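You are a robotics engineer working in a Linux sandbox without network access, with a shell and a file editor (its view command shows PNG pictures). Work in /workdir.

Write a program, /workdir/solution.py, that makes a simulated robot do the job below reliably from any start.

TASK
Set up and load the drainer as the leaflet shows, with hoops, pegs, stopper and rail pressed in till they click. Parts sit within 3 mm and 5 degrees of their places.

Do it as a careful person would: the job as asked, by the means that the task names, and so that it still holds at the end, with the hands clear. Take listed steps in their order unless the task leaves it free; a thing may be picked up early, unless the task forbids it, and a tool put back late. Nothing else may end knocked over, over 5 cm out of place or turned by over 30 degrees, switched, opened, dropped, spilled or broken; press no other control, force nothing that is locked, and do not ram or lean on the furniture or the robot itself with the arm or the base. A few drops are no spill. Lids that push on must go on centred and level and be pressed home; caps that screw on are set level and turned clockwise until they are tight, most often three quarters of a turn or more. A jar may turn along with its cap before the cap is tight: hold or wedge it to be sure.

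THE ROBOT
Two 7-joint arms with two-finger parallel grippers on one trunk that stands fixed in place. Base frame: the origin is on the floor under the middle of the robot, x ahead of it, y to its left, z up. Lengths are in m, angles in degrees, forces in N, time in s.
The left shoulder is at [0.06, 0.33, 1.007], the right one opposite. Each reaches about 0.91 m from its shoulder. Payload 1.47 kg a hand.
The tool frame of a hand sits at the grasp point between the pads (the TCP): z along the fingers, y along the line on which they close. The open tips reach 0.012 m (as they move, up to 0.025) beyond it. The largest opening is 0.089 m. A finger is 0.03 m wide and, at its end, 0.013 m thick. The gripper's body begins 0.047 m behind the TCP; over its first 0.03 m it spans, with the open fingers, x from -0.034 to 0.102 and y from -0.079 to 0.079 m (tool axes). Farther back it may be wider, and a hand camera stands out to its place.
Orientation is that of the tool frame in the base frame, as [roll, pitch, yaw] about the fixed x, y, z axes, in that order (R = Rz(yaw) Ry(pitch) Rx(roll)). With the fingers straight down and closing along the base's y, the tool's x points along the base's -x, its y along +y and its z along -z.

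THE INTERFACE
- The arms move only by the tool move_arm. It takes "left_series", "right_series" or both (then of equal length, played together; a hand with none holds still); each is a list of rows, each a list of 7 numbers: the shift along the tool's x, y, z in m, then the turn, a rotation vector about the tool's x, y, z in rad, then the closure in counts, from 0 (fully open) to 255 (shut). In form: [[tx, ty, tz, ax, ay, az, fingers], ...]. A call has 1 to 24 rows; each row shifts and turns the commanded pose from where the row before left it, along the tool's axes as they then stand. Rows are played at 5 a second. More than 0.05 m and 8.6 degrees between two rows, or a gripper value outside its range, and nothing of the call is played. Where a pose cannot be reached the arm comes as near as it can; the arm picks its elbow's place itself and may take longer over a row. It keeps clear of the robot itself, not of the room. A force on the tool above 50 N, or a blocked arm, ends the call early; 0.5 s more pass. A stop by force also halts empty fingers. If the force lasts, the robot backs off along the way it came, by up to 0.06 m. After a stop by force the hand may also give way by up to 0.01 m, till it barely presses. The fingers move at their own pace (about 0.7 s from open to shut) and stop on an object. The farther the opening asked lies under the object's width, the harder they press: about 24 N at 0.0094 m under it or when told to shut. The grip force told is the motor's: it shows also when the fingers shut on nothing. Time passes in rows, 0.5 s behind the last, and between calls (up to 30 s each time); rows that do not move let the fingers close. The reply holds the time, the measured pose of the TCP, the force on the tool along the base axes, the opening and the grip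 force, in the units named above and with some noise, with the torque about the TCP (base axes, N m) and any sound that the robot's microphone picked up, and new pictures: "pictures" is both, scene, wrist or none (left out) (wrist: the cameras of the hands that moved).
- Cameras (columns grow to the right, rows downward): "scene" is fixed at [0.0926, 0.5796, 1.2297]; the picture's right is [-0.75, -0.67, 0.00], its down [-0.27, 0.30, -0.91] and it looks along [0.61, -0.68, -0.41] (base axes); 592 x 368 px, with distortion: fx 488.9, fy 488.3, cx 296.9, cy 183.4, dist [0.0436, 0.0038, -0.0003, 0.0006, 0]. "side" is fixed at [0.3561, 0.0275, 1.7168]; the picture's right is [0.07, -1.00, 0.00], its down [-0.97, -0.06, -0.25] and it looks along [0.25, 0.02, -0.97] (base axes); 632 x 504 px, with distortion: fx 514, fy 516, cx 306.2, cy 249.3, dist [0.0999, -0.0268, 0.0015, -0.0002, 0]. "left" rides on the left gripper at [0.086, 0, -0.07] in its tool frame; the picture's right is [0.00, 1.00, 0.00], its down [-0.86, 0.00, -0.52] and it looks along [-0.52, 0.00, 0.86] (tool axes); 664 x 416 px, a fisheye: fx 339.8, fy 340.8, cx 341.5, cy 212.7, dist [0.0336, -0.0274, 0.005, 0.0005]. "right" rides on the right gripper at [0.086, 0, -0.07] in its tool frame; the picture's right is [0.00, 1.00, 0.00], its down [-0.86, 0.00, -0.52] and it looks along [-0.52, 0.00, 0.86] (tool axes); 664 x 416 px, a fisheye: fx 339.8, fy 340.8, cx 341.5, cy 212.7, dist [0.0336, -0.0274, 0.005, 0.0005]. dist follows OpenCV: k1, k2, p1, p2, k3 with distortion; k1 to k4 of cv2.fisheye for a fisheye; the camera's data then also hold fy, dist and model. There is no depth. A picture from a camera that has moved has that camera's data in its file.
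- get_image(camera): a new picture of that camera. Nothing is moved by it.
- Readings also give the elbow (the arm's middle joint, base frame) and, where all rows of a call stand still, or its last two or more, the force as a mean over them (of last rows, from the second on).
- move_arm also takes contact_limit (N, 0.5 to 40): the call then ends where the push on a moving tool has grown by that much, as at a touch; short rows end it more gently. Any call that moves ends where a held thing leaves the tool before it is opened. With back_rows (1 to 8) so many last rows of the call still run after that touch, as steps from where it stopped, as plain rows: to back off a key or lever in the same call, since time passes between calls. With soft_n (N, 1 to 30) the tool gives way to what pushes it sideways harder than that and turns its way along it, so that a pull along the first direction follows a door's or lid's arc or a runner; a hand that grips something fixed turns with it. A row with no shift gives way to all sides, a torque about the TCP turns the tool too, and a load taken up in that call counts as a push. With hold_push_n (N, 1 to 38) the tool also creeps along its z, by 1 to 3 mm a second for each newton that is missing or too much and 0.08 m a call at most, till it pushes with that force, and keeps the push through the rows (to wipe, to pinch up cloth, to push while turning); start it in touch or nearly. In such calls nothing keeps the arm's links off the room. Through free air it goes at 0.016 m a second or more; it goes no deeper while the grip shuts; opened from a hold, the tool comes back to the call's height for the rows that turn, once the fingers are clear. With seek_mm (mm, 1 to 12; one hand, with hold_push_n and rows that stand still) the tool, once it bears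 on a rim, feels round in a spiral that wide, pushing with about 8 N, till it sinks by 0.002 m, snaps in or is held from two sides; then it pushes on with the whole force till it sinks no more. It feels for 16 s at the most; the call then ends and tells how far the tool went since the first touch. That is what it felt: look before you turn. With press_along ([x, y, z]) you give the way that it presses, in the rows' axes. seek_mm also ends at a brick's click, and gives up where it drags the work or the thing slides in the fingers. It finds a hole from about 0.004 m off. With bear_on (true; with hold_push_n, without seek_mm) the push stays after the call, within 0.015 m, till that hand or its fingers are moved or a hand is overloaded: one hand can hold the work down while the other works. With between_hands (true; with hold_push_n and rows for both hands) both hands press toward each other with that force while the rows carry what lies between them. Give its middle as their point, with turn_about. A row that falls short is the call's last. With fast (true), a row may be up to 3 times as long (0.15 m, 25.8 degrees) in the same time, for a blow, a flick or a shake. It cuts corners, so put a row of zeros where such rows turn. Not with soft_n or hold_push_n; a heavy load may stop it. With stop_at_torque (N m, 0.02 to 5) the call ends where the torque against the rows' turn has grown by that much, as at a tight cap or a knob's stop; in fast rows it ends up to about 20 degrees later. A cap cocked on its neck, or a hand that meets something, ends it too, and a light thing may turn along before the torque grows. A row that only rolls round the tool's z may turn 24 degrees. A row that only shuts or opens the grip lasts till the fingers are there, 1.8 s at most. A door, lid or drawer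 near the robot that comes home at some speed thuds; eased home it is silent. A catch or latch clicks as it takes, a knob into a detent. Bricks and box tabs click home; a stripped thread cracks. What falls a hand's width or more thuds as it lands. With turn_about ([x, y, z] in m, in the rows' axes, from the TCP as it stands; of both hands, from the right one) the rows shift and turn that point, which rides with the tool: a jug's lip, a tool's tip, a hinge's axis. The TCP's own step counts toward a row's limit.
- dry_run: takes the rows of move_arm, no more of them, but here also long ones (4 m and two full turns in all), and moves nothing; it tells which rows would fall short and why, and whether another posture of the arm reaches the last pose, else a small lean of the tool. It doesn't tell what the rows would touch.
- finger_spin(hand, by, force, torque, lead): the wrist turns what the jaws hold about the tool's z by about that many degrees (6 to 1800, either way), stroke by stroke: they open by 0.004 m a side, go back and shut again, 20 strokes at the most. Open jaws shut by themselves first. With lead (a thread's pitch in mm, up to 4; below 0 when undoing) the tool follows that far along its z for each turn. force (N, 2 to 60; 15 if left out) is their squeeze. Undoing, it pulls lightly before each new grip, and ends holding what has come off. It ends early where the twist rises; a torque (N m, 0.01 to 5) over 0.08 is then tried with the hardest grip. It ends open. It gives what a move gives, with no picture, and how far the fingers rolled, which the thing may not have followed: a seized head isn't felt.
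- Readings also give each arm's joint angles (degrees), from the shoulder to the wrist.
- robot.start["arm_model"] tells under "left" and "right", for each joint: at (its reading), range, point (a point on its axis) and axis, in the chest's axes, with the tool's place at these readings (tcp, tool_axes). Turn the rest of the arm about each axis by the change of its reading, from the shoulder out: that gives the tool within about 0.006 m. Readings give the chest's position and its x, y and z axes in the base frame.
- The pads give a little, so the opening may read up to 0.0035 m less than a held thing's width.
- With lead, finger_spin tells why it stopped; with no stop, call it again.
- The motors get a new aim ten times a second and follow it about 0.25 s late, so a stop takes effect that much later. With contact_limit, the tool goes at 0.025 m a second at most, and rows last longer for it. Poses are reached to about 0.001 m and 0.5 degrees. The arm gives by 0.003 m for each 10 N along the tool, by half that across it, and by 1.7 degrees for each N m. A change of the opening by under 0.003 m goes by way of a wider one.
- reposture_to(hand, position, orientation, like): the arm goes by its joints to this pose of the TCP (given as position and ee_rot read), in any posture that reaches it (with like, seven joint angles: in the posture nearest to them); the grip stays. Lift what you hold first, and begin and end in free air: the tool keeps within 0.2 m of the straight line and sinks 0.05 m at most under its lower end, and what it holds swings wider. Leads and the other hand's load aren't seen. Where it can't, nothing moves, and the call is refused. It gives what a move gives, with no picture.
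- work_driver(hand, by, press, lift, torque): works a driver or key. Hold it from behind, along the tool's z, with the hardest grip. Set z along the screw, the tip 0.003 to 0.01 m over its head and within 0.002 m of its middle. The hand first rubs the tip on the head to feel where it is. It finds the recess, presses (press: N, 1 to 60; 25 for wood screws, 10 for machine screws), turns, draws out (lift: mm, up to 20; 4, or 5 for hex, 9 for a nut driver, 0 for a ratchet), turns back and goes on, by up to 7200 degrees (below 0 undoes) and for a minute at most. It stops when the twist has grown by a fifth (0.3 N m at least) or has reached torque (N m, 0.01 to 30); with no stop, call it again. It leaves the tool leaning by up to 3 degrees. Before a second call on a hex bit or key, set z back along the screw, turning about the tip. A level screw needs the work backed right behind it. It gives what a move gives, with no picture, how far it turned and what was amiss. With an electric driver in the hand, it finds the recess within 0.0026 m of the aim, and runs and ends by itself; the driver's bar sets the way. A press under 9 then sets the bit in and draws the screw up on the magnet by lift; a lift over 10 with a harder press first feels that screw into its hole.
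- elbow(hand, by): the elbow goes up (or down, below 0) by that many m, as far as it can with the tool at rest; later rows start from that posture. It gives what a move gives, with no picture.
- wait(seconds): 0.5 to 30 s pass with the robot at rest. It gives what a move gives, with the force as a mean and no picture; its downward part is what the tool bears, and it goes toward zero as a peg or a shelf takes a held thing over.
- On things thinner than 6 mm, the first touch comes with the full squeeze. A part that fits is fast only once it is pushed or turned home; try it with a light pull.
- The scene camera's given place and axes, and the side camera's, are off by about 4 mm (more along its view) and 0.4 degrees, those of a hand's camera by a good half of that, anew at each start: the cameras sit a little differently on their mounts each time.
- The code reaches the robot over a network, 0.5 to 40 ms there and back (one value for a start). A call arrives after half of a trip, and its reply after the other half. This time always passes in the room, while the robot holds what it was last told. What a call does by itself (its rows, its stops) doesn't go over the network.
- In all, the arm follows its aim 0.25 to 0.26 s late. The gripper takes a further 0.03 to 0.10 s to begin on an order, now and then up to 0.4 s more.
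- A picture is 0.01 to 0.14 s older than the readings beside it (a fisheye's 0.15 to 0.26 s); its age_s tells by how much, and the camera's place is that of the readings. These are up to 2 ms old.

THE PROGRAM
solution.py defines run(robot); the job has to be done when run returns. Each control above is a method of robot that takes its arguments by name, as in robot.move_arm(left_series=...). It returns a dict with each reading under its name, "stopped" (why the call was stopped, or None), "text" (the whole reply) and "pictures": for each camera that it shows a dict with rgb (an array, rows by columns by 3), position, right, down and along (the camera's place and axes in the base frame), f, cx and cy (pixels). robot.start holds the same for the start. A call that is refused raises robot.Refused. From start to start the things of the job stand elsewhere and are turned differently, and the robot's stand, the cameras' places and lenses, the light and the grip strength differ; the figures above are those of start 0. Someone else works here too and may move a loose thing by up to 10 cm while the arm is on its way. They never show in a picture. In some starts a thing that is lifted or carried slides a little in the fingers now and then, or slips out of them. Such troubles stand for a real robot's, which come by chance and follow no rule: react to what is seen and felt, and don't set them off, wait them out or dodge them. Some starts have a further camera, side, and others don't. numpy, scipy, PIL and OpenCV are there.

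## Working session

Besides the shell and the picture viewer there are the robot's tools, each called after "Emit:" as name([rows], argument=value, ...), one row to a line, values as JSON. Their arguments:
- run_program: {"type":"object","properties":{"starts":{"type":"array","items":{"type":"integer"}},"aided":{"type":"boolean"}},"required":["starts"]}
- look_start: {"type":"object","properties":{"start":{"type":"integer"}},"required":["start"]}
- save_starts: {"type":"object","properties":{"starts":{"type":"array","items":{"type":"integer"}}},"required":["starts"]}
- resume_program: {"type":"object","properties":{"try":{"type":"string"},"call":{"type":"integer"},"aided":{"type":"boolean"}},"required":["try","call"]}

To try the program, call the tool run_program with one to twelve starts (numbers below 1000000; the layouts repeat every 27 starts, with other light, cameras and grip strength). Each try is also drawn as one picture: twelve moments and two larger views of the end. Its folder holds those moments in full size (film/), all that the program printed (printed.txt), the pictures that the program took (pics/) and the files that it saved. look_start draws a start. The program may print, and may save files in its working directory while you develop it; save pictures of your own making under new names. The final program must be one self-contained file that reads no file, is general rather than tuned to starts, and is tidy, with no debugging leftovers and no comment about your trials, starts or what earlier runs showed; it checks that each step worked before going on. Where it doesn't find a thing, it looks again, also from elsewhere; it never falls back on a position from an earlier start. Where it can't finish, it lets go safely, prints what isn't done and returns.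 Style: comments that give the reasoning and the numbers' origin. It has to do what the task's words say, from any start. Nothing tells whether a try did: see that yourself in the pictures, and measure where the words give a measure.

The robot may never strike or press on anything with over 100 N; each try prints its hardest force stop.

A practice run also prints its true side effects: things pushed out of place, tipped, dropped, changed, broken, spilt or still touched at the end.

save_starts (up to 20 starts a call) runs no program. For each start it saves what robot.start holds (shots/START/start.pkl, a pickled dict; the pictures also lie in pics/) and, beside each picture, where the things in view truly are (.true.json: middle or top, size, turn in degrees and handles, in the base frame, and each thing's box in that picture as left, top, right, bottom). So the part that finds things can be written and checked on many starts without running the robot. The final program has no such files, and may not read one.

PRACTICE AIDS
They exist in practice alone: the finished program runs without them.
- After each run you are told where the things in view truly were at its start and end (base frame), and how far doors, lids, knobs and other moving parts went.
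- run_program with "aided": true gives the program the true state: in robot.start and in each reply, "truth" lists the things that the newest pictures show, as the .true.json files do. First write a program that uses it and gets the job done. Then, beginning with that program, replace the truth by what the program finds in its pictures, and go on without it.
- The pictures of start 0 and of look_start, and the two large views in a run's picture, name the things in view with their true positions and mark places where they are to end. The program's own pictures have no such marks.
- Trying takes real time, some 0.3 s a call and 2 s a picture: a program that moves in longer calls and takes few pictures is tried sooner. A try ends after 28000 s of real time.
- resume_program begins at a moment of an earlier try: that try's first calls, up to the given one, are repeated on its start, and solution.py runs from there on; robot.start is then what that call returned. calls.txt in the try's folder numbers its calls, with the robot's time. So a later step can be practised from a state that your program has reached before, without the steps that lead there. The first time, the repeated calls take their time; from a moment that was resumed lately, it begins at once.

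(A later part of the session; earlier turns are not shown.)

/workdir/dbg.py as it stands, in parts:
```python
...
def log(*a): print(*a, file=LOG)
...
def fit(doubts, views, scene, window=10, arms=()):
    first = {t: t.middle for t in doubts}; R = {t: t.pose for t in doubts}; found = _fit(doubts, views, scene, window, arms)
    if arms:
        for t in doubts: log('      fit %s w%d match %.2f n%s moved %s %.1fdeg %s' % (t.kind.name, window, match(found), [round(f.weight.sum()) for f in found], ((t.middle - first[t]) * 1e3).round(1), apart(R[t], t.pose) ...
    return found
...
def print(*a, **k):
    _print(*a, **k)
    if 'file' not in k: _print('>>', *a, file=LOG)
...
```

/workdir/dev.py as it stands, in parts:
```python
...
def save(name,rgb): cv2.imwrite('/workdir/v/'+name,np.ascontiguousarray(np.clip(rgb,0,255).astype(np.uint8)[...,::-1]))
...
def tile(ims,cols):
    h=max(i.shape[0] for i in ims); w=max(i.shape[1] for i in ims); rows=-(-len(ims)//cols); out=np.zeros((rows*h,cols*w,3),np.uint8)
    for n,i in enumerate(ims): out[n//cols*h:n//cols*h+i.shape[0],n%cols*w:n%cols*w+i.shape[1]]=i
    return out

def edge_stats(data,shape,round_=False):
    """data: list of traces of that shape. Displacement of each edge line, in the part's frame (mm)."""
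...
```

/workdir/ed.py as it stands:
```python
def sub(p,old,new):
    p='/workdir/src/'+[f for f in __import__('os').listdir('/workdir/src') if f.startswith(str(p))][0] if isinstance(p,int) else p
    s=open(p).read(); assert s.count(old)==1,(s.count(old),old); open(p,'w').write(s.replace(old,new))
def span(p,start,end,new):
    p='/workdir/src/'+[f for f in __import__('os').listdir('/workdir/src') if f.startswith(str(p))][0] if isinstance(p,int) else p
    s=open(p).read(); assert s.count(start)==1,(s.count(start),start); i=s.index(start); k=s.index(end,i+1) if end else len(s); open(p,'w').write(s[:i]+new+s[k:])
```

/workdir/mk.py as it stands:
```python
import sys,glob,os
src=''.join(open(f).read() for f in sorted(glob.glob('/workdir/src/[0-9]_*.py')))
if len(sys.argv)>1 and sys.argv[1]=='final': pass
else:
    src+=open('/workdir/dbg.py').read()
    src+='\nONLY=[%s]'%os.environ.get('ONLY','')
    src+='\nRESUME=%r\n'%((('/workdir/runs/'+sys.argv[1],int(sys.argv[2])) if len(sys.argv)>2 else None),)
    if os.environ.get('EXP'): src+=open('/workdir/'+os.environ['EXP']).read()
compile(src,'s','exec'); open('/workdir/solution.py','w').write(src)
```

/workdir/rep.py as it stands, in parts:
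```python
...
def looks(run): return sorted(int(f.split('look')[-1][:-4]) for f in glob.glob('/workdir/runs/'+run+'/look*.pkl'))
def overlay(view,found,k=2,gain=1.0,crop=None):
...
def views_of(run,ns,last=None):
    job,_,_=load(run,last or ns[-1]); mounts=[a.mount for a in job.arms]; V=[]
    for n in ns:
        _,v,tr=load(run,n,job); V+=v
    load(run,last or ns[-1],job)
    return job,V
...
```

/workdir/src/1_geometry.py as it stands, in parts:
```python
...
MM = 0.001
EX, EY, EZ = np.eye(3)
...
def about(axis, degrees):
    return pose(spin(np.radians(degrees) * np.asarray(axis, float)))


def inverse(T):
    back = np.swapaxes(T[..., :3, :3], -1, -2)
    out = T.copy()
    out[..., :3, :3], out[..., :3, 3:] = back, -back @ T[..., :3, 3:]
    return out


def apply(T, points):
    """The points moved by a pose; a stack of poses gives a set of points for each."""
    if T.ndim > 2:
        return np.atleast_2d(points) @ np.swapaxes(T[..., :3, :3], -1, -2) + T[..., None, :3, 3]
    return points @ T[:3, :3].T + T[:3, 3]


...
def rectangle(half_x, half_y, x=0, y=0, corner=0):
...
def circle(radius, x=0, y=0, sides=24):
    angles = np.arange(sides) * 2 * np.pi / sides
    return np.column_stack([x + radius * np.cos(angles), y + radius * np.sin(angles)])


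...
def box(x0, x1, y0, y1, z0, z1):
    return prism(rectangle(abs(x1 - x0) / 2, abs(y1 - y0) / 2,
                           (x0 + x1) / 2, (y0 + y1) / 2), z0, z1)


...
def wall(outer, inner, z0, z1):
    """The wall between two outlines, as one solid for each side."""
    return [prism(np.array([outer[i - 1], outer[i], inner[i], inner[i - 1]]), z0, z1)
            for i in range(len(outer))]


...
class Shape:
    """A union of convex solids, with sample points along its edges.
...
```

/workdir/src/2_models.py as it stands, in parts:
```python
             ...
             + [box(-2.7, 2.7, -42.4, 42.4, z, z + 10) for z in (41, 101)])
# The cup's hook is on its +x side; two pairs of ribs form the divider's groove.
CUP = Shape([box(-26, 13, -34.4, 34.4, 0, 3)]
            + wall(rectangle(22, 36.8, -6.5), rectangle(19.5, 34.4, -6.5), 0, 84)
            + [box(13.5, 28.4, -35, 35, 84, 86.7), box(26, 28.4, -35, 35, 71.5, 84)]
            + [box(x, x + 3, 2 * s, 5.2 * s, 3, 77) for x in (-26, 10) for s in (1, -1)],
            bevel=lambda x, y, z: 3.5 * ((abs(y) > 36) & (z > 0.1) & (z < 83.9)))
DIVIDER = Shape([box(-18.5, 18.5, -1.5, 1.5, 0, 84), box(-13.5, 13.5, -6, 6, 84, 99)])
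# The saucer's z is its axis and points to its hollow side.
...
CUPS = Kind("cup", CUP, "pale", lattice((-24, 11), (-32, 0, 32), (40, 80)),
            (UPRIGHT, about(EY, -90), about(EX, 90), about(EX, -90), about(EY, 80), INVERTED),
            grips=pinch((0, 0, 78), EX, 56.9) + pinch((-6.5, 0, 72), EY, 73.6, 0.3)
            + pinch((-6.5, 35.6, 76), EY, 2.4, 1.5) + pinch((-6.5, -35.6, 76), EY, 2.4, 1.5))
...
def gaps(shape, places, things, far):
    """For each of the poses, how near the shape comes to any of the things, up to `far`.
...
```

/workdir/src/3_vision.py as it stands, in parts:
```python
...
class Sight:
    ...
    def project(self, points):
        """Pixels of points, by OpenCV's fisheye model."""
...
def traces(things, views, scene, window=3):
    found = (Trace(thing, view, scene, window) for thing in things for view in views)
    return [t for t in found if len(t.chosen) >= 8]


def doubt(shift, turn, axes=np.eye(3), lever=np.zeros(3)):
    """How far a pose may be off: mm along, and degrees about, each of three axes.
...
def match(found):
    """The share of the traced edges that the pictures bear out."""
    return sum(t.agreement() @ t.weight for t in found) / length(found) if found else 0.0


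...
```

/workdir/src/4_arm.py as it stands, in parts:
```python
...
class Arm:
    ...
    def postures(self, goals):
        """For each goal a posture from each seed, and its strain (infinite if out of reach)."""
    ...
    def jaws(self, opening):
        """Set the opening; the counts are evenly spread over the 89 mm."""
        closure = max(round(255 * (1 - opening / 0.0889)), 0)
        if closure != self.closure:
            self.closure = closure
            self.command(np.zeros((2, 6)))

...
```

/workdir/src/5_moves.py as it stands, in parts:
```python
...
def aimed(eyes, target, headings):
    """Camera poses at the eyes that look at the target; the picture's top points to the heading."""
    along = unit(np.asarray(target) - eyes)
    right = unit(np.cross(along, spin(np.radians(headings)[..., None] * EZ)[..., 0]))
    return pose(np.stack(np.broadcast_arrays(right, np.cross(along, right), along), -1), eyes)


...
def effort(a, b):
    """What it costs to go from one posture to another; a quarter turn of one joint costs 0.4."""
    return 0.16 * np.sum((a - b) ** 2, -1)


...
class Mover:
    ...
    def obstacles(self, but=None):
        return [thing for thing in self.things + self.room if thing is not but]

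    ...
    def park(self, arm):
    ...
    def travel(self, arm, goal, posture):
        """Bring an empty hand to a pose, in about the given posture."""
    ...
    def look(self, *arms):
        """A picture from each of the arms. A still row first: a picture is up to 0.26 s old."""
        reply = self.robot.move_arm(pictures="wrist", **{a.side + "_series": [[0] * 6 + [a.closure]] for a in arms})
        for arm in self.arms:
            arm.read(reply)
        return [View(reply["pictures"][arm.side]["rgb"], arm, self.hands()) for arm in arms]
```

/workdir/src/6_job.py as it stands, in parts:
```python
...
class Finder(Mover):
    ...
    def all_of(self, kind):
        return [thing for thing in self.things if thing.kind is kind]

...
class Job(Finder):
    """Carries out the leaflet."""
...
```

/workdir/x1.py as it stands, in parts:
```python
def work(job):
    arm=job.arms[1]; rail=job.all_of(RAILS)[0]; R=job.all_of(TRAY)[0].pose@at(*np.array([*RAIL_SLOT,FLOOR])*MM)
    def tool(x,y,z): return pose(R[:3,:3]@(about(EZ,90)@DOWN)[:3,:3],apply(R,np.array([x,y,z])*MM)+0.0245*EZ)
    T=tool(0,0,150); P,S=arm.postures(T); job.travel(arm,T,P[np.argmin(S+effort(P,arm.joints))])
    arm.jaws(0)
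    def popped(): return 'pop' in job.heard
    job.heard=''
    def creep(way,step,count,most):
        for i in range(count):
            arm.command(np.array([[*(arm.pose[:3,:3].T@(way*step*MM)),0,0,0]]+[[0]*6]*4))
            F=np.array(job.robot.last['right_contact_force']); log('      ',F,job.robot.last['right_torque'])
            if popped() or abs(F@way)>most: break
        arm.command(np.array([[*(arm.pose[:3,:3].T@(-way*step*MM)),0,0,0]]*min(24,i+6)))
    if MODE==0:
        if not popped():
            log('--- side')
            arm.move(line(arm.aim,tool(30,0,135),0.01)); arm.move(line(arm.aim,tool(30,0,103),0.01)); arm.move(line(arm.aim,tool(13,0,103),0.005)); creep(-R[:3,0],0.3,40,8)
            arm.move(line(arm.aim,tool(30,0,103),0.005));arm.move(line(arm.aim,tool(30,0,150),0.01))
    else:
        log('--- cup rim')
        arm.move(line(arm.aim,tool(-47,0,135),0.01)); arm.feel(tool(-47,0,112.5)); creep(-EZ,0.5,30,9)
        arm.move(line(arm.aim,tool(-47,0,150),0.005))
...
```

```bash
cd /workdir && cut -c1-160 runs/025_start5/log.txt | awk '/^  #/{p=$0; sub(/ F.*w0.0/," ",p); printf "\n%s", p; next}{printf " %s", $0}' | cut -c1-150 | tr -s ' ' | tail -22
```

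```text
 #45 t119 r n6 p[ 716.4 -172.7 935.2] e[ 0.5 0.2 -0. ] F[ 0 1 -1] w12.1 
 #46 t120 r n2 p[ 716.4 -172.8 935.2] e[ 0.5 0.1 -0. ] --- side
 #47 t122 r n4 p[ 715.3 -202.1 921.3] e[-0.6 0.8 1.1] 
 #48 t123 r n4 p[ 715.7 -202.1 888.4] e[-0.2 0.8 0.2] 
 #49 t124 r n4 p[ 715.5 -184.6 887.5] e[-0.4 1.3 -0.7] heard: pop
 #50 t126 r n5 p[ 715.8 -184.8 888. ] e[-0.1 0.8 -0.2] [-0.4 -0.3 0. ] [0.0, -0.01, 0.02]
 #51 t128 r n6 p[ 716.3 -185.5 887.9] e[ 0.4 1.9 -0.3] 
 #52 t129 r n4 p[ 716.1 -201.9 888.3] e[0.2 1. 0.1] 
 #53 t130 r n5 p[ 716.2 -203.2 934.5] e[ 0.3 -0.3 -0.7] >> Not done: rail, cup, divider, glass, glass cpu 2
```

```bash
cd /workdir && sed -i 's/tool(13,0,103)/tool(18,0,99)/; s/tool(30,0,103)/tool(30,0,99)/g; s/0.3,40,8/0.25,40,8/' x1.py && EXP=x1.py ONLY=6,7,8,11,12 python3 mk.py 019_start5 44
```

```text
(no output)
```

Emit:
resume_program(try="019_start5", call=44)

```text
start 5: the program ran to its end; ended at 163 s after 28 calls; force stops 0; side effects: none; picture: runs/026_start5/film.png
truly, at the start (base frame, m): drainer base middle [0.701, -0.055, 0.767], turned -90.0 degrees; hooked cutlery cup middle [0.623, -0.302, 0.796], turned -175.0 degrees; cup divider middle [0.544, -0.328, 0.756], turned 55.0 degrees; saucer middle [0.716, 0.141, 0.813], turned -90.0 degrees; saucer middle [0.716, 0.206, 0.813], turned -90.0 degrees; amber tea glass middle [0.571, 0.135, 0.788], turned -90.0 degrees; amber tea glass middle [0.571, 0.225, 0.788], turned -90.0 degrees; saucer hoop middle [0.561, 0.055, 0.791], turned -90.0 degrees; saucer hoop middle [0.561, 0.01, 0.791], turned -90.0 degrees; saucer hoop middle [0.561, -0.035, 0.791], turned -90.0 degrees; orange peg middle [0.561, -0.085, 0.781], turned -90.0 degrees; orange peg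 middle [0.561, -0.13, 0.781], turned -90.0 degrees; black drain stopper middle [0.773, -0.294, 0.764], turned -155.0 degrees; steel rail middle [0.711, -0.24, 0.812], turned -90.0 degrees; brown parts board middle [0.656, -0.055, 0.778], turned -90.0 degrees; yellow dish cloth middle [0.746, -0.514, 0.762]
truly, at the end (base frame, m): drainer base middle [0.701, -0.055, 0.767], turned -90.0 degrees; hooked cutlery cup middle [0.623, -0.302, 0.796], turned -175.0 degrees; cup divider middle [0.544, -0.328, 0.756], turned 55.0 degrees; saucer middle [0.716, 0.141, 0.813], turned -90.0 degrees; saucer middle [0.716, 0.206, 0.813], turned -90.0 degrees; amber tea glass middle [0.571, 0.135, 0.788], turned -90.0 degrees; amber tea glass middle [0.571, 0.225, 0.788], turned -90.0 degrees; saucer hoop middle [0.561, 0.055, 0.791], turned -90.0 degrees; saucer hoop middle [0.561, 0.01, 0.791], turned -90.0 degrees; saucer hoop middle [0.561, -0.035, 0.791], turned -90.0 degrees; orange peg middle [0.561, -0.085, 0.781], turned -90.0 degrees; orange peg middle [0.561, -0.13, 0.781], turned -90.0 degrees; black drain stopper middle [0.773, -0.294, 0.764], turned -155.0 degrees; steel rail middle [0.716, -0.172, 0.82], turned -90.0 degrees; brown parts board middle [0.656, -0.055, 0.778], turned -90.0 degrees; drainer leaflet middle [0.899, -0.055, 0.873], turned -90.0 degrees
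Not done: rail, cup, divider, glass, glass
```

```bash
cd /workdir && cut -c1-160 runs/026_start5/log.txt | awk '/^  #/{p=$0; sub(/ F.*w0.0/," ",p); printf "\n%s", p; next}{printf " %s", $0}' | cut -c1-150 | tr -s ' ' | tail -22
```

```text
 #51 t127 r n5 p[ 715.8 -190. 884.5] e[-0.1 0.4 0.3] [1.1 0.3 1.1] [0.0, 0.0, 0.01]
 #52 t129 r n5 p[ 715.8 -190. 884.5] e[-0.1 0.1 0.3] [ 0.6 -0.2 -0.2] [0.02, 0.01, -0.01]
 #53 t130 r n5 p[ 715.5 -189.1 884.5] e[-0.4 0.8 0.3] [-0.2 0.7 -0.4] [0.0, 0.02, 0.03]
 #54 t132 r n5 p[ 715.5 -189.1 884.5] e[-0.4 0.5 0.3] [-0.2 0.3 -1.1] [0.01, -0.04, 0.03]
 #55 t133 r n5 p[ 715.5 -189.1 884.5] e[-0.4 0.3 0.3] [ 0. -0.5 0.2] [-0.03, -0.02, -0.01]
 #56 t135 r n5 p[ 715.5 -189.1 884.5] e[-0.4 0. 0.3] [0. 0.1 0.9] [0.02, 0.03, 0.03]
 #57 t136 r n5 p[ 715.5 -189.1 884.5] e[-0.4 -0.2 0.3] [-0.6 -0.6 0.4] [0.03, -0.01, -0.04]
 #58 t138 r n5 p[ 715.5 -189.1 884.5] e[-0.4 -0.5 0.3] [-0.3 -0.2 -0.4] [0.02, -0.01, 0.01]
 #59 t139 r n5 p[ 715.5 -189.1 884.5] e[-0.4 -0.7 0.3] [ 0.4 0. -0.3] [-0.02, 0.0, 0.02]
 #60 t141 r n5 p[ 715.5 -188. 884.3] e[-0.4 0.1 0.1] [ 0. 0.4 -0.7] [0.02, 0.01, -0.01]
 #61 t142 r n5 p[ 716.3 -187.9 884.5] e[ 0.4 -0. 0.3] [ 1. -0.1 0.6] [-0.02, -0.06, -0.01]
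 #62 t144 r n5 p[ 716.3 -187.8 884.5] e[ 0.4 -0.2 0.3] [ 0.1 -0.6 0.4] [0.01, 0.02, -0.01]
 #63 t145 r n5 p[ 716.3 -187.9 884.5] e[ 0.4 -0.5 0.3] [ 0.6 -0.1 0.5] [-0.04, 0.02, -0.01]
 #64 t147 r n5 p[ 716.2 -186.9 884.6] e[0.3 0.2 0.4] [ 0.2 -0.3 0.5] [-0.05, 0.03, 0.01]
 #65 t148 r n5 p[ 716.2 -186.9 884.6] e[ 0.3 -0. 0.4] [-0.1 0.1 -0.3] [0.04, 0.03, -0.01]
 #66 t150 r n5 p[ 716.1 -186.7 883.6] e[ 0.2 -0.1 -0.6] [-0.6 0.2 0. ] [-0.01, 0.02, 0.04]
 #67 t152 r n5 p[ 716. -186.7 883.6] e[ 0.1 -0.3 -0.6] [-0.4 -0.1 -0.5] [-0.03, -0.02, -0.01]
 #68 t153 r n5 p[ 716. -186.7 883.6] e[ 0.1 -0.6 -0.6] [-0.4 -0.2 -0.6] [0.01, 0.02, -0.04]
 #69 t155 r n5 p[ 716. -185.9 883.6] e[ 0.1 -0. -0.6] heard: pop [0.6 0.4 0.5] [-0.01, 0.02, -0.01]
 #70 t160 r n24 p[ 716.2 -190.1 885. ] e[0.3 1.8 0.8] 
 #71 t161 r n3 p[ 716. -201.7 884.3] e[0.1 1.2 0.1] 
 #72 t163 r n6 p[ 715.1 -201.9 935.2] e[-0.8 1. -0. ] >> Not done: rail, cup, divider, glass, glass cpu 2
```

```bash
cd /workdir && export OMP_NUM_THREADS=1 OPENBLAS_NUM_THREADS=1; grep -h "fit \(hoop\|peg\|rail\|stopper\)" runs/018_start*/log.txt | grep -o "tilt.*cpu" | awk '{split($2,a,"/"); c[a[2]]++} END{for(k in c) print k,c[k]}'; sed -n '/== step 1 cup/,$p' runs/019_start3/log.txt | grep -v '^  #' | head -20 | cut -c1-200; cat t16.py; ls runs/019_start3 runs/019_start1 | grep look | tr '\n' ' '
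```

```text
0 80
1 12
2 5
3 6
7 2
8 1
== step 1 cup call 44 t120
   fetch cup right cost 0.7 w57+12 z[ 0.15  0.32 -0.94] x[-0.46 -0.82 -0.35]
      fit cup match 0.62 tint 0.28 n[93] moved [-0.3  0.3 -0.4] 1.0deg err[-0.9  0.8 -1. ] tilt 1.9/0 cpu 0.4
   watch 2 [0.18 0.15 0.09] cpu 2.1
      NOFIT cup match 0.36 tint 0.58 n[117, 58] moved [0. 0. 0.] 0.0deg err[-1.   0.2 -1.3] tilt 0.2/2 cpu 2.6
== step 1 cup call 62 t191
   fetch cup right cost 0.7 w57+12 z[-0.   -0.34 -0.94] x[ 0.   -0.94  0.34]
      fit cup match 0.68 tint 0.49 n[72] moved [0.8 0.2 0.3] 0.9deg err[-1.2 -0.1 -0.8] tilt 0.8/0 cpu 0.5
   watch 2 [-0.05  0.28  0.11] cpu 1.5
      fit cup match 0.63 tint 0.40 n[120, 42] moved [-0.2 -0.7 -0.3] 1.1deg err[ 0.  -0.6  0.1] tilt 0.6/0 cpu 3.1
      fit rail match 0.70 tint 0.66 n[21, 22] moved [ 0.1 -0.3  0.1] 0.4deg err[0.1 0.2 0. ] tilt 0.7/0 cpu 0.6
   lower False left 13.9
      fit cup match 0.62 tint 0.40 n[121, 42] moved [ 0.  -0.1  0.1] 0.2deg err[ 0.4 -1.1 -0.6] tilt 0.7/0 cpu 2.8
      fit rail match 0.70 tint 0.67 n[21, 22] moved [ 0.2 -0.3 -0. ] 0.5deg err[ 0.3 -0.1  0. ] tilt 0.5/0 cpu 0.5
   lower False left 14.2
      fit cup match 0.62 tint 0.39 n[121, 42] moved [-0.1 -0.  -0. ] 0.1deg err[ 0.4 -1.2 -0.4] tilt 0.8/0 cpu 3.1
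      fit rail match 0.69 tint 0.66 n[22, 22] moved [-0.4 -0.1 -0. ] 0.5deg err[-0.  -0.3 -0. ] tilt 0.2/0 cpu 0.5
   lower True left 1.3
      fit rail match 0.50 tint 0.24 n[14, 22] moved [ 6.1  0.  -0.3] 4.4deg err[ 6.  -7.2 -1.4] tilt 4.3/8 cpu 0.5
      fit cup match 0.67 tint 0.53 n[75, 55] moved [-5.5  8.9  0.8] 5.1deg err[-0.6 -0.9  0.3] tilt 9.3/10 cpu 0.7
from rep import *
ims=[]
run=sys.argv[1]
for n in map(int,sys.argv[2:]):
    j,V,tr=load(run,n); a=[a for a in j.arms if a.load][0]; th=a.load
    print([t for t in tr if t['name']==[k for k,v in KD.items() if v is th.kind][0]]); print(a.pose)
    try: j.find_in_hand(a,V)
    except Trouble: pass
    F=traces([th],V,j.things)
    for v in V: ims.append(overlay(v,F,2,1.0,(th.middle,150)))
save('a.png',tile(ims,2))
look004.pkl look006.pkl look010.pkl look012.pkl look016.pkl look018.pkl look022.pkl look024.pkl look027.pkl look038.pkl look046.pkl look049.pkl look061.pkl look067.pkl look070.pkl look073.pkl look075.pkl look004.pkl look006.pkl look008.pkl look012.pkl look014.pkl look018.pkl look020.pkl look024.pkl look027.pkl look035.pkl look044.pkl look047.pkl look058.pkl look066.pkl look075.pkl look081.pkl look087.pkl look095.pkl look100.pkl look109.pkl look114.pkl look119.pkl look131.pkl look133.pkl look137.pkl look141.pkl look146.pkl 
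```

```bash
cd /workdir && cat > x2.py <<'E'
def work(job):
    cup=job.all_of(CUPS)[0]; C=cup.pose; arm=job.arms[1]; job.park(job.arms[0]); arm.jaws(1)
    for eye,tg in (((-6,0,215),(-6,0,84)),((-60,0,190),(5,0,78)),((50,0,195),(-20,0,78)),((20,-125,130),(20,-36,75)),((20,125,130),(20,36,75)),((-6,-70,190),(-6,0,78)),((-6,70,190),(-6,0,78)),((21,-150,95),(21,-36,60))):
        eye,tg=apply(C,np.array(eye)*MM),apply(C,np.array(tg)*MM)
        cams=np.concatenate([aimed(eye[None],tg,np.arange(0,360,15))@about(EX,a) for a in (0,-12,-22)])
        tools=cams@inverse(arm.mount); P,S=arm.postures(tools); cost=S+effort(P,arm.joints)
        ok=gaps(arm.shape,tools,job.obstacles(),0.025)>=0.0225
        cost[~ok]=np.inf
        for i in np.argsort(cost.min(1))[:4]:
            if not np.isfinite(cost[i].min()): log('none'); break
            try: job.travel(arm,tools[i],P[i,np.argmin(cost[i])])
            except Trouble as e: log(e); continue
            job.look(arm); break
Job.work=work; Job.finish=lambda job:0
E
EXP=x2.py ONLY=6,7,8,11,12 python3 mk.py 019_start5 44
```

```text
(no output)
```

Emit:
resume_program(try="019_start5", call=44)

```text
start 5: the program ran to its end; ended at 178 s after 23 calls; force stops 0; side effects: none; picture: runs/027_start5/film.png
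truly, at the start (base frame, m): drainer base middle [0.701, -0.055, 0.767], turned -90.0 degrees; hooked cutlery cup middle [0.623, -0.302, 0.796], turned -175.0 degrees; cup divider middle [0.544, -0.328, 0.756], turned 55.0 degrees; saucer middle [0.716, 0.141, 0.813], turned -90.0 degrees; saucer middle [0.716, 0.206, 0.813], turned -90.0 degrees; amber tea glass middle [0.571, 0.135, 0.788], turned -90.0 degrees; amber tea glass middle [0.571, 0.225, 0.788], turned -90.0 degrees; saucer hoop middle [0.561, 0.055, 0.791], turned -90.0 degrees; saucer hoop middle [0.561, 0.01, 0.791], turned -90.0 degrees; saucer hoop middle [0.561, -0.035, 0.791], turned -90.0 degrees; orange peg middle [0.561, -0.085, 0.781], turned -90.0 degrees; orange peg middle [0.561, -0.13, 0.781], turned -90.0 degrees; black drain stopper middle [0.773, -0.294, 0.764], turned -155.0 degrees; steel rail middle [0.711, -0.24, 0.812], turned -90.0 degrees; brown parts board middle [0.656, -0.055, 0.778], turned -90.0 degrees; yellow dish cloth middle [0.746, -0.514, 0.762]
truly, at the end (base frame, m): drainer base middle [0.701, -0.055, 0.767], turned -90.0 degrees; hooked cutlery cup middle [0.623, -0.302, 0.796], turned -175.0 degrees; cup divider middle [0.544, -0.328, 0.756], turned 55.0 degrees; saucer middle [0.716, 0.141, 0.813], turned -90.0 degrees; saucer middle [0.716, 0.206, 0.813], turned -90.0 degrees; amber tea glass middle [0.571, 0.135, 0.788], turned -90.0 degrees; amber tea glass middle [0.571, 0.225, 0.788], turned -90.0 degrees; saucer hoop middle [0.561, 0.055, 0.791], turned -90.0 degrees; saucer hoop middle [0.561, 0.01, 0.791], turned -90.0 degrees; saucer hoop middle [0.561, -0.035, 0.791], turned -90.0 degrees; orange peg middle [0.561, -0.085, 0.781], turned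 -90.0 degrees; orange peg middle [0.561, -0.13, 0.781], turned -90.0 degrees; black drain stopper middle [0.773, -0.294, 0.764], turned -155.0 degrees; steel rail middle [0.716, -0.172, 0.82], turned -90.0 degrees; brown parts board middle [0.656, -0.055, 0.778], turned -90.0 degrees; yellow dish cloth middle [0.746, -0.514, 0.762]
Not done: rail, cup, divider, glass, glass
```

```bash
cd /workdir && export OMP_NUM_THREADS=1 OPENBLAS_NUM_THREADS=1; grep -v '^  #' runs/027_start5/log.txt; cat > t23.py <<'E'
from rep import *
run='027_start5'; L=looks(run); print(L)
job,V=views_of(run,L); cup=job.all_of(CUPS)[0]
F=fit({cup:doubt(2,(0.05,0.05,2))},V,job.things,14); print(match(F),cup.middle)
ims=[overlay(v,[],2,1.2,(apply(cup.pose,np.array([0,0,0.075])),130)) for v in V]
save('a.png',tile(ims,3))
E
python3 t23.py
```

```text
>> Not done: rail, cup, divider, glass, glass
cpu 5
[48, 50, 54, 58, 61, 63, 65, 67]
0.6216717607263413 [ 0.62 -0.3   0.8 ]
```

View /workdir/v/a.png

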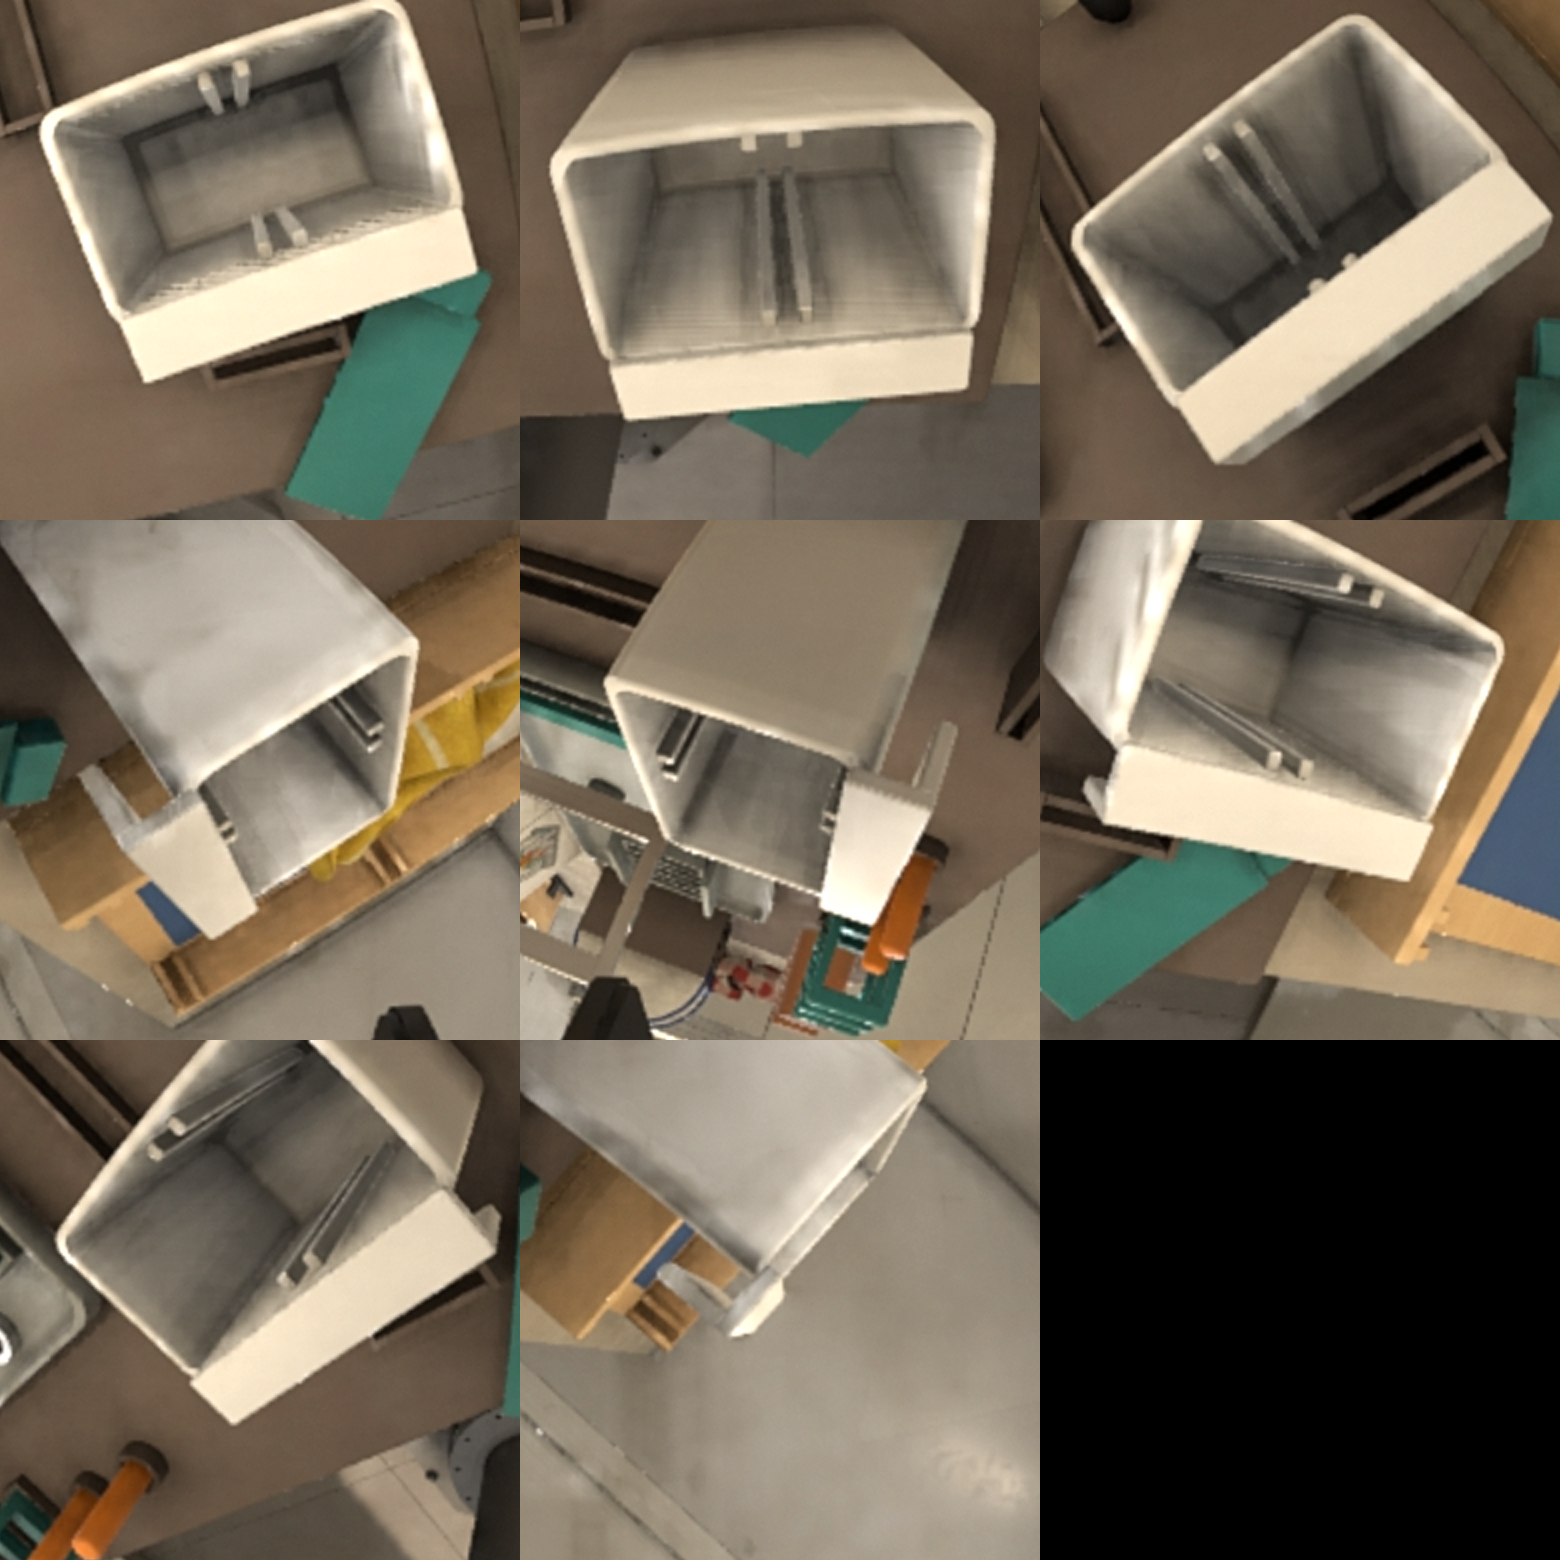

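```bash
cd /workdir && export OMP_NUM_THREADS=1 OPENBLAS_NUM_THREADS=1; cat >> t23.py <<'E'
def ortho(v,f,us,vs,k=14):
    U,W=np.meshgrid(np.arange(us[0],us[1],1/k),np.arange(vs[0],vs[1],1/k))
    px=v.project(apply(cup.pose,f(U,W).reshape(-1,3)*MM)).reshape(*U.shape,2).astype(np.float32)
    im=cv2.remap(v.rgb,px[...,0],px[...,1],cv2.INTER_CUBIC); im=np.clip(im*1.15,0,255).astype(np.uint8)
    for u in range(int(np.ceil(us[0]/5))*5,us[1],5):
        for w in range(int(np.ceil(vs[0]/5))*5,vs[1],5): cv2.circle(im,(int((u-us[0])*k),int((w-vs[0])*k)),2 if (u%10 or w%10) else 3,(255,0,0),-1)
    return im
side=lambda y:(lambda U,W:np.stack([U,0*U+y,130-W],-1))
top=lambda z:(lambda U,W:np.stack([U,W,0*U+z],-1))
ims=[ortho(V[3],side(-35),(5,35),(35,70)),ortho(V[4],side(35),(5,35),(35,70)),ortho(V[7],side(-35),(5,35),(35,70))]
for i in (0,1,5): ims.append(ortho(V[i],top(77),(0,30),(-12,12)))
for i in (0,2,6): ims.append(ortho(V[i],top(77),(-35,-5),(-12,12)))
save('b.png',tile(ims,3))
E
python3 t23.py
```

```text
[48, 50, 54, 58, 61, 63, 65, 67]
0.6216717607263413 [ 0.62 -0.3   0.8 ]
```

View /workdir/v/b.png

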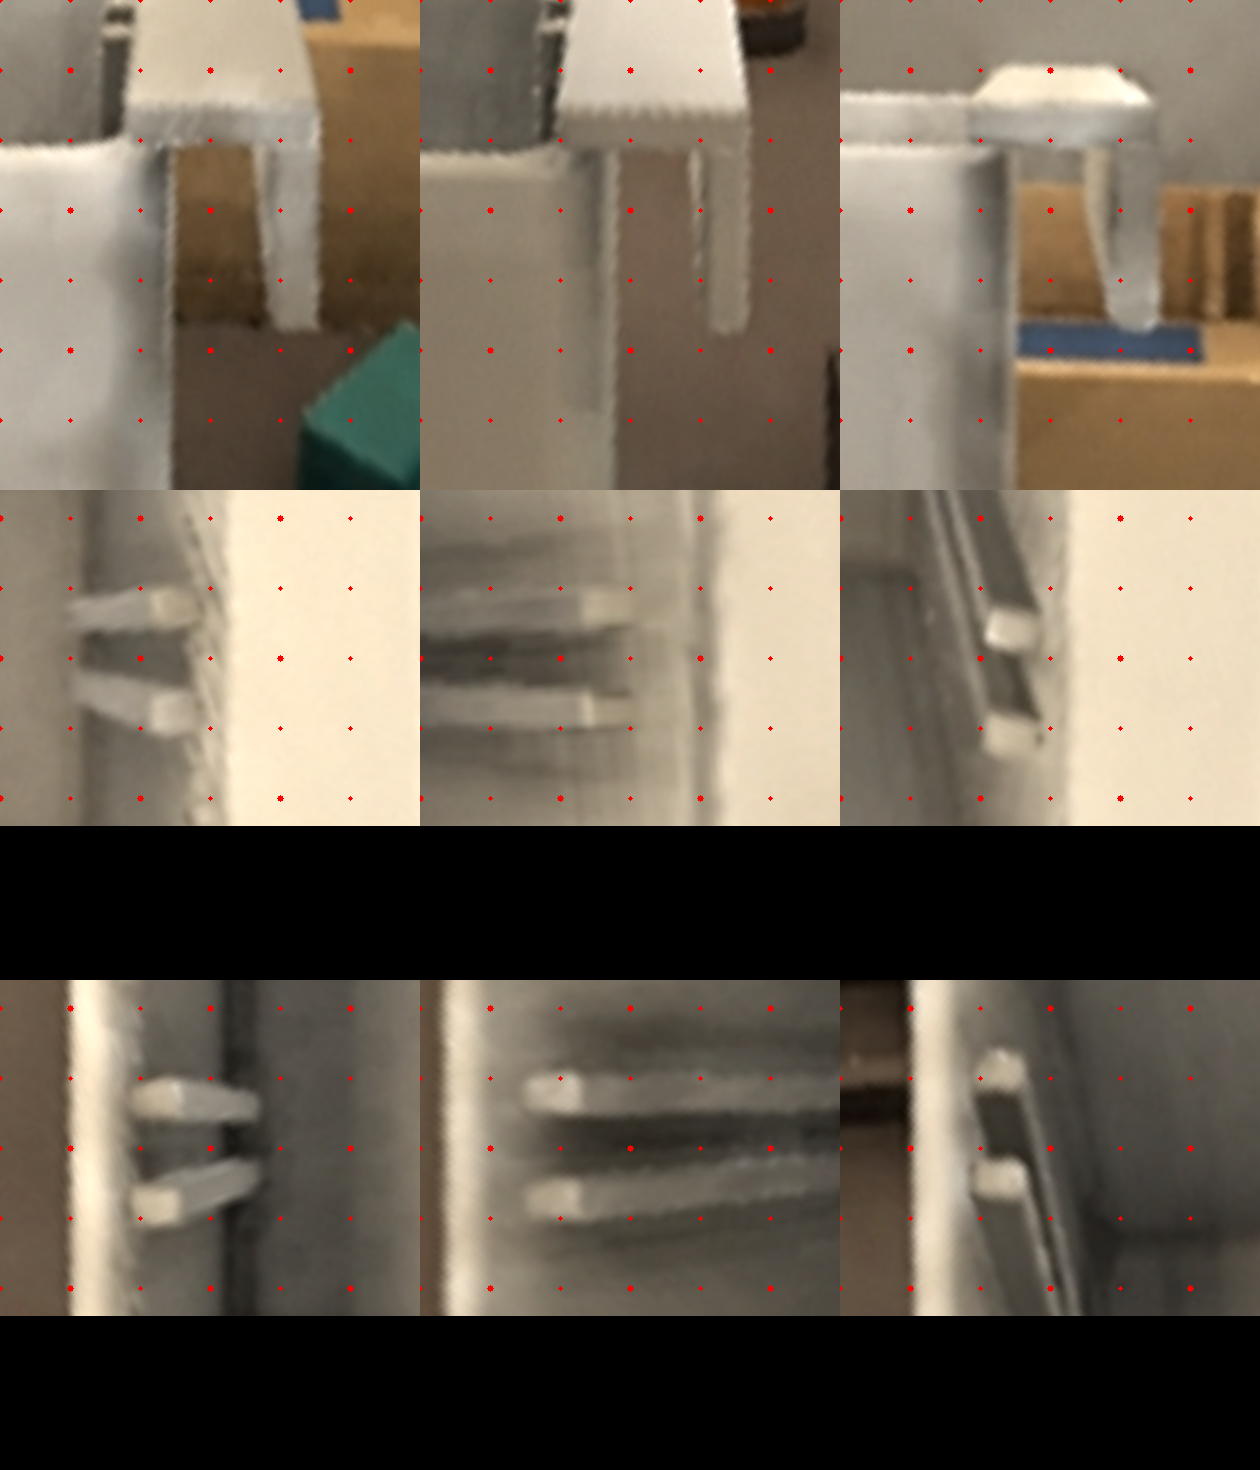

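```bash
cd /workdir && export OMP_NUM_THREADS=1 OPENBLAS_NUM_THREADS=1; python3 - <<'E'
from ed import *
span(2,"# The cup's hook","DIVIDER =" ,"") if 0 else None
span(1,"CUP = Shape(","DIVIDER = ",'''CUP = Shape([box(-25.5, 14.5, -34, 34, 0, 3)]
            + wall(rectangle(23, 37, -5.5), rectangle(20, 34, -5.5), 0, 85)
            + [box(14.5, 28.5, -35, 35, 85, 88), box(25.5, 28.5, -35, 35, 72, 85)]
            + [box(x, x + 3.5, 2.4 * s, 5.2 * s, 3, 80) for x in (-25.5, 11) for s in (1, -1)],
            bevel=lambda x, y, z: 3.5 * ((abs(y) > 36) & (z > 0.1) & (z < 84.9)))
''')
E
cat > t24.py <<'E'
from rep import *
run='027_start5'; L=looks(run)
job,V=views_of(run,L); cup=job.all_of(CUPS)[0]
F=fit({cup:doubt(2,(0.05,0.05,2))},V,job.things,14); 
F=fit({cup:doubt(1,(0.05,0.05,1))},V,job.things,6,job.arms[1:]); print(match(F),cup.middle*1e3,[round(match([f]),2) for f in F])
F=traces([cup],V,job.things,6)
for f in F: f.T=cup.pose
edge_stats(F,CUP)
F=traces([cup],V,job.things)
ims=[overlay(v,F,2,1.2,(apply(cup.pose,np.array([0,0,0.07])),150)) for v in V[:6]]
save('a.png',tile(ims,3))
E
python3 t24.py
```

```text
0.6543998954779077 [ 621.74 -302.7   795.6 ] [np.float64(0.76), np.float64(0.7), np.float64(0.78), np.float64(0.53), np.float64(0.53), np.float64(0.61), np.float64(0.68), np.float64(0.67)]
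    ('x-26.0', 'z84.0') n 50 seen 0.93 [-0.02  0.13] sd [0.4 0.9]
    ('x-28.5', 'y-36.8') n 20 seen 0.12 [ 1.86 -2.27] sd [1.8 3.1]
    ('x-28.5', 'y36.8') n 19 seen 0.07 [0.91 1.56] sd [3.3 4.1]
    ('x-28.5', 'z84.0') n 51 seen 0.94 [-0.   -0.01] sd [0.4 0.9]
    ('x13.0', 'z84.0') n 40 seen 0.69 [ 0.11 -0.08] sd [0.5 1.5]
    ('x13.5', 'z86.7') n 52 seen 0.55 [ 0.16 -0.78] sd [0.4 1.1]
    ('x15.5', 'y-36.8') n 30 seen 0.66 [0.23 1.52] sd [0.4 2.2]
    ('x15.5', 'y36.8') n 34 seen 0.66 [-0.14 -1.01] sd [0.5 2.5]
    ('x28.4', 'z86.7') n 49 seen 0.95 [-0.11  0.18] sd [0.5 1.2]
    ('y-34.4', 'z84.0') n 39 seen 0.94 [ 0.08 -0.06] sd [0.5 0.5]
    ('y-35.0', 'z86.7') n 15 seen 0.80 [-0.15  0.25] sd [0.5 0.5]
    ('y-36.8', 'z84.0') n 42 seen 0.84 [-0.04 -0.11] sd [0.5 0.5]
    ('y34.4', 'z84.0') n 36 seen 0.85 [-0.08 -0.06] sd [0.5 0.6]
    ('y35.0', 'z86.7') n 15 seen 0.91 [0.01 0.36] sd [0.5 0.6]
    ('y36.8', 'z84.0') n 40 seen 0.92 [ 0.06 -0.12] sd [0.5 0.6]Traceback (most recent call last):
  File "<stdin>", line 3, in <module>
  File "/workdir/ed.py", line 6, in span
    s=open(p).read(); assert s.count(start)==1,(s.count(start),start); i=s.index(start); k=s.index(end,i+1) if end else len(s); open(p,'w').write(s[:i]+new+s[k:])
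                             ^^^^^^^^^^^^^^^^^
AssertionError: (0, 'CUP = Shape(')
```

View /workdir/v/a.png

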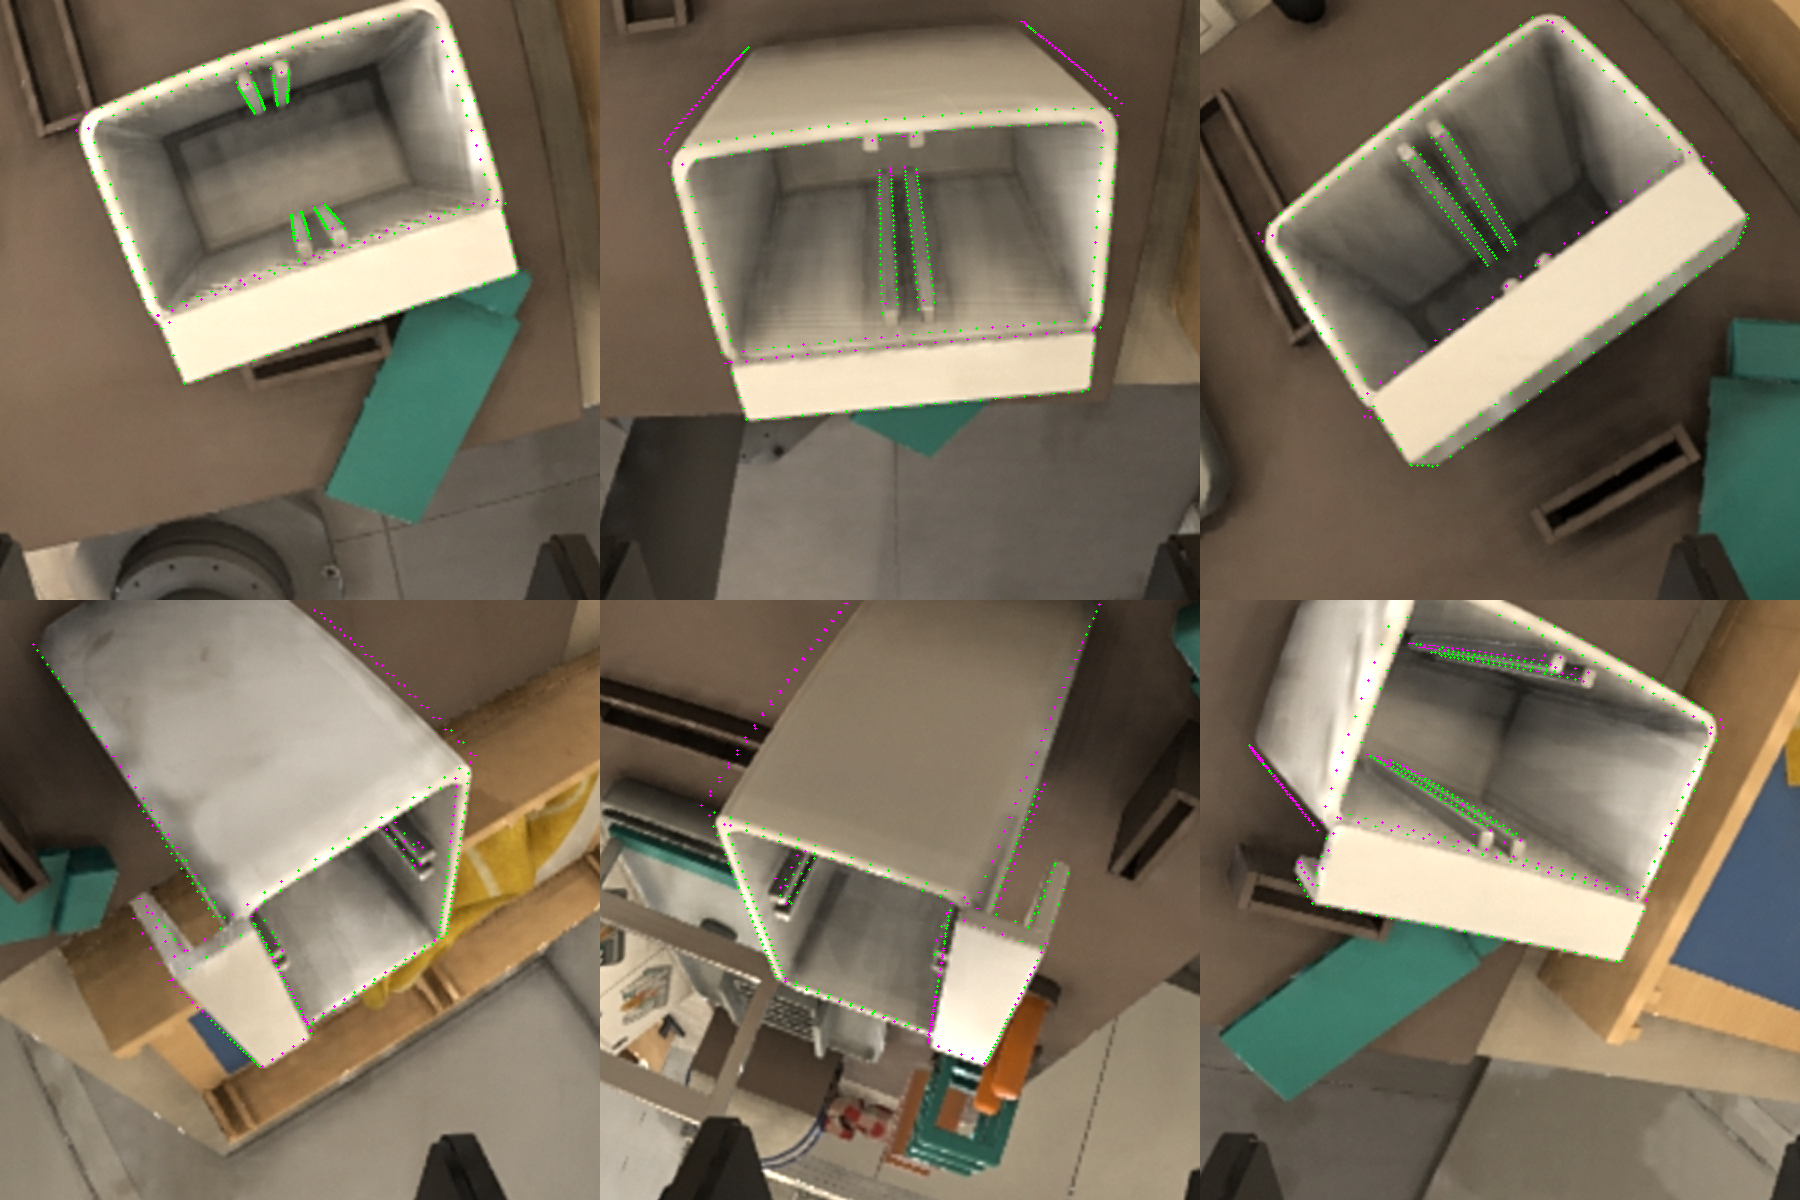

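```bash
cd /workdir && export OMP_NUM_THREADS=1 OPENBLAS_NUM_THREADS=1; python3 - <<'E'
from ed import *
span(2,"CUP = Shape(","DIVIDER = ",'''CUP = Shape([box(-25.5, 14.5, -34, 34, 0, 3)]
            + [box(x, x + 3, -34, 34, 0, 85) for x in (-28.5, 14.5)]
            + [box(-28.5, 17.5, 34 * s, 37 * s, 0, 85) for s in (1, -1)]
            + [box(14.5, 28.5, -35, 35, 85, 88), box(25.5, 28.5, -35, 35, 72, 85)]
            + [box(x, x + 3.5, 2.4 * s, 5.2 * s, 3, 80) for x in (-25.5, 11) for s in (1, -1)],
            bevel=lambda x, y, z: 5 * ((abs(y) > 36) & (z > 0.1) & (z < 84.9)))
''')
E
python3 t24.py
```

```text
0.7862814108782051 [ 622.16 -302.5   795.07] [np.float64(0.79), np.float64(0.79), np.float64(0.81), np.float64(0.78), np.float64(0.8), np.float64(0.72), np.float64(0.8), np.float64(0.82)]
    ('x-25.5', 'z85.0') n 51 seen 0.89 [-0.25  0.09] sd [0.4 0.9]
    ('x-28.5', 'z85.0') n 51 seen 0.91 [ 0.21 -0.04] sd [0.4 0.9]
    ('x14.5', 'z88.0') n 50 seen 0.93 [0.19 0.03] sd [0.4 1.1]
    ('x28.5', 'z88.0') n 49 seen 0.97 [-0.12  0.17] sd [0.5 1.3]
    ('y-34.0', 'z85.0') n 42 seen 0.92 [-0.2  -0.03] sd [0.5 0.5]
    ('y-35.0', 'z88.0') n 15 seen 0.83 [-0.05  0.02] sd [0.5 0.5]
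    ('y-37.0', 'z85.0') n 45 seen 0.81 [0.15 0.02] sd [0.5 0.5]
    ('y34.0', 'z85.0') n 37 seen 0.86 [ 0.19 -0.08] sd [0.5 0.6]
    ('y35.0', 'z88.0') n 15 seen 0.94 [-0.    0.18] sd [0.5 0.6]
    ('y37.0', 'z85.0') n 40 seen 0.90 [-0.16 -0.13] sd [0.5 0.6]
```

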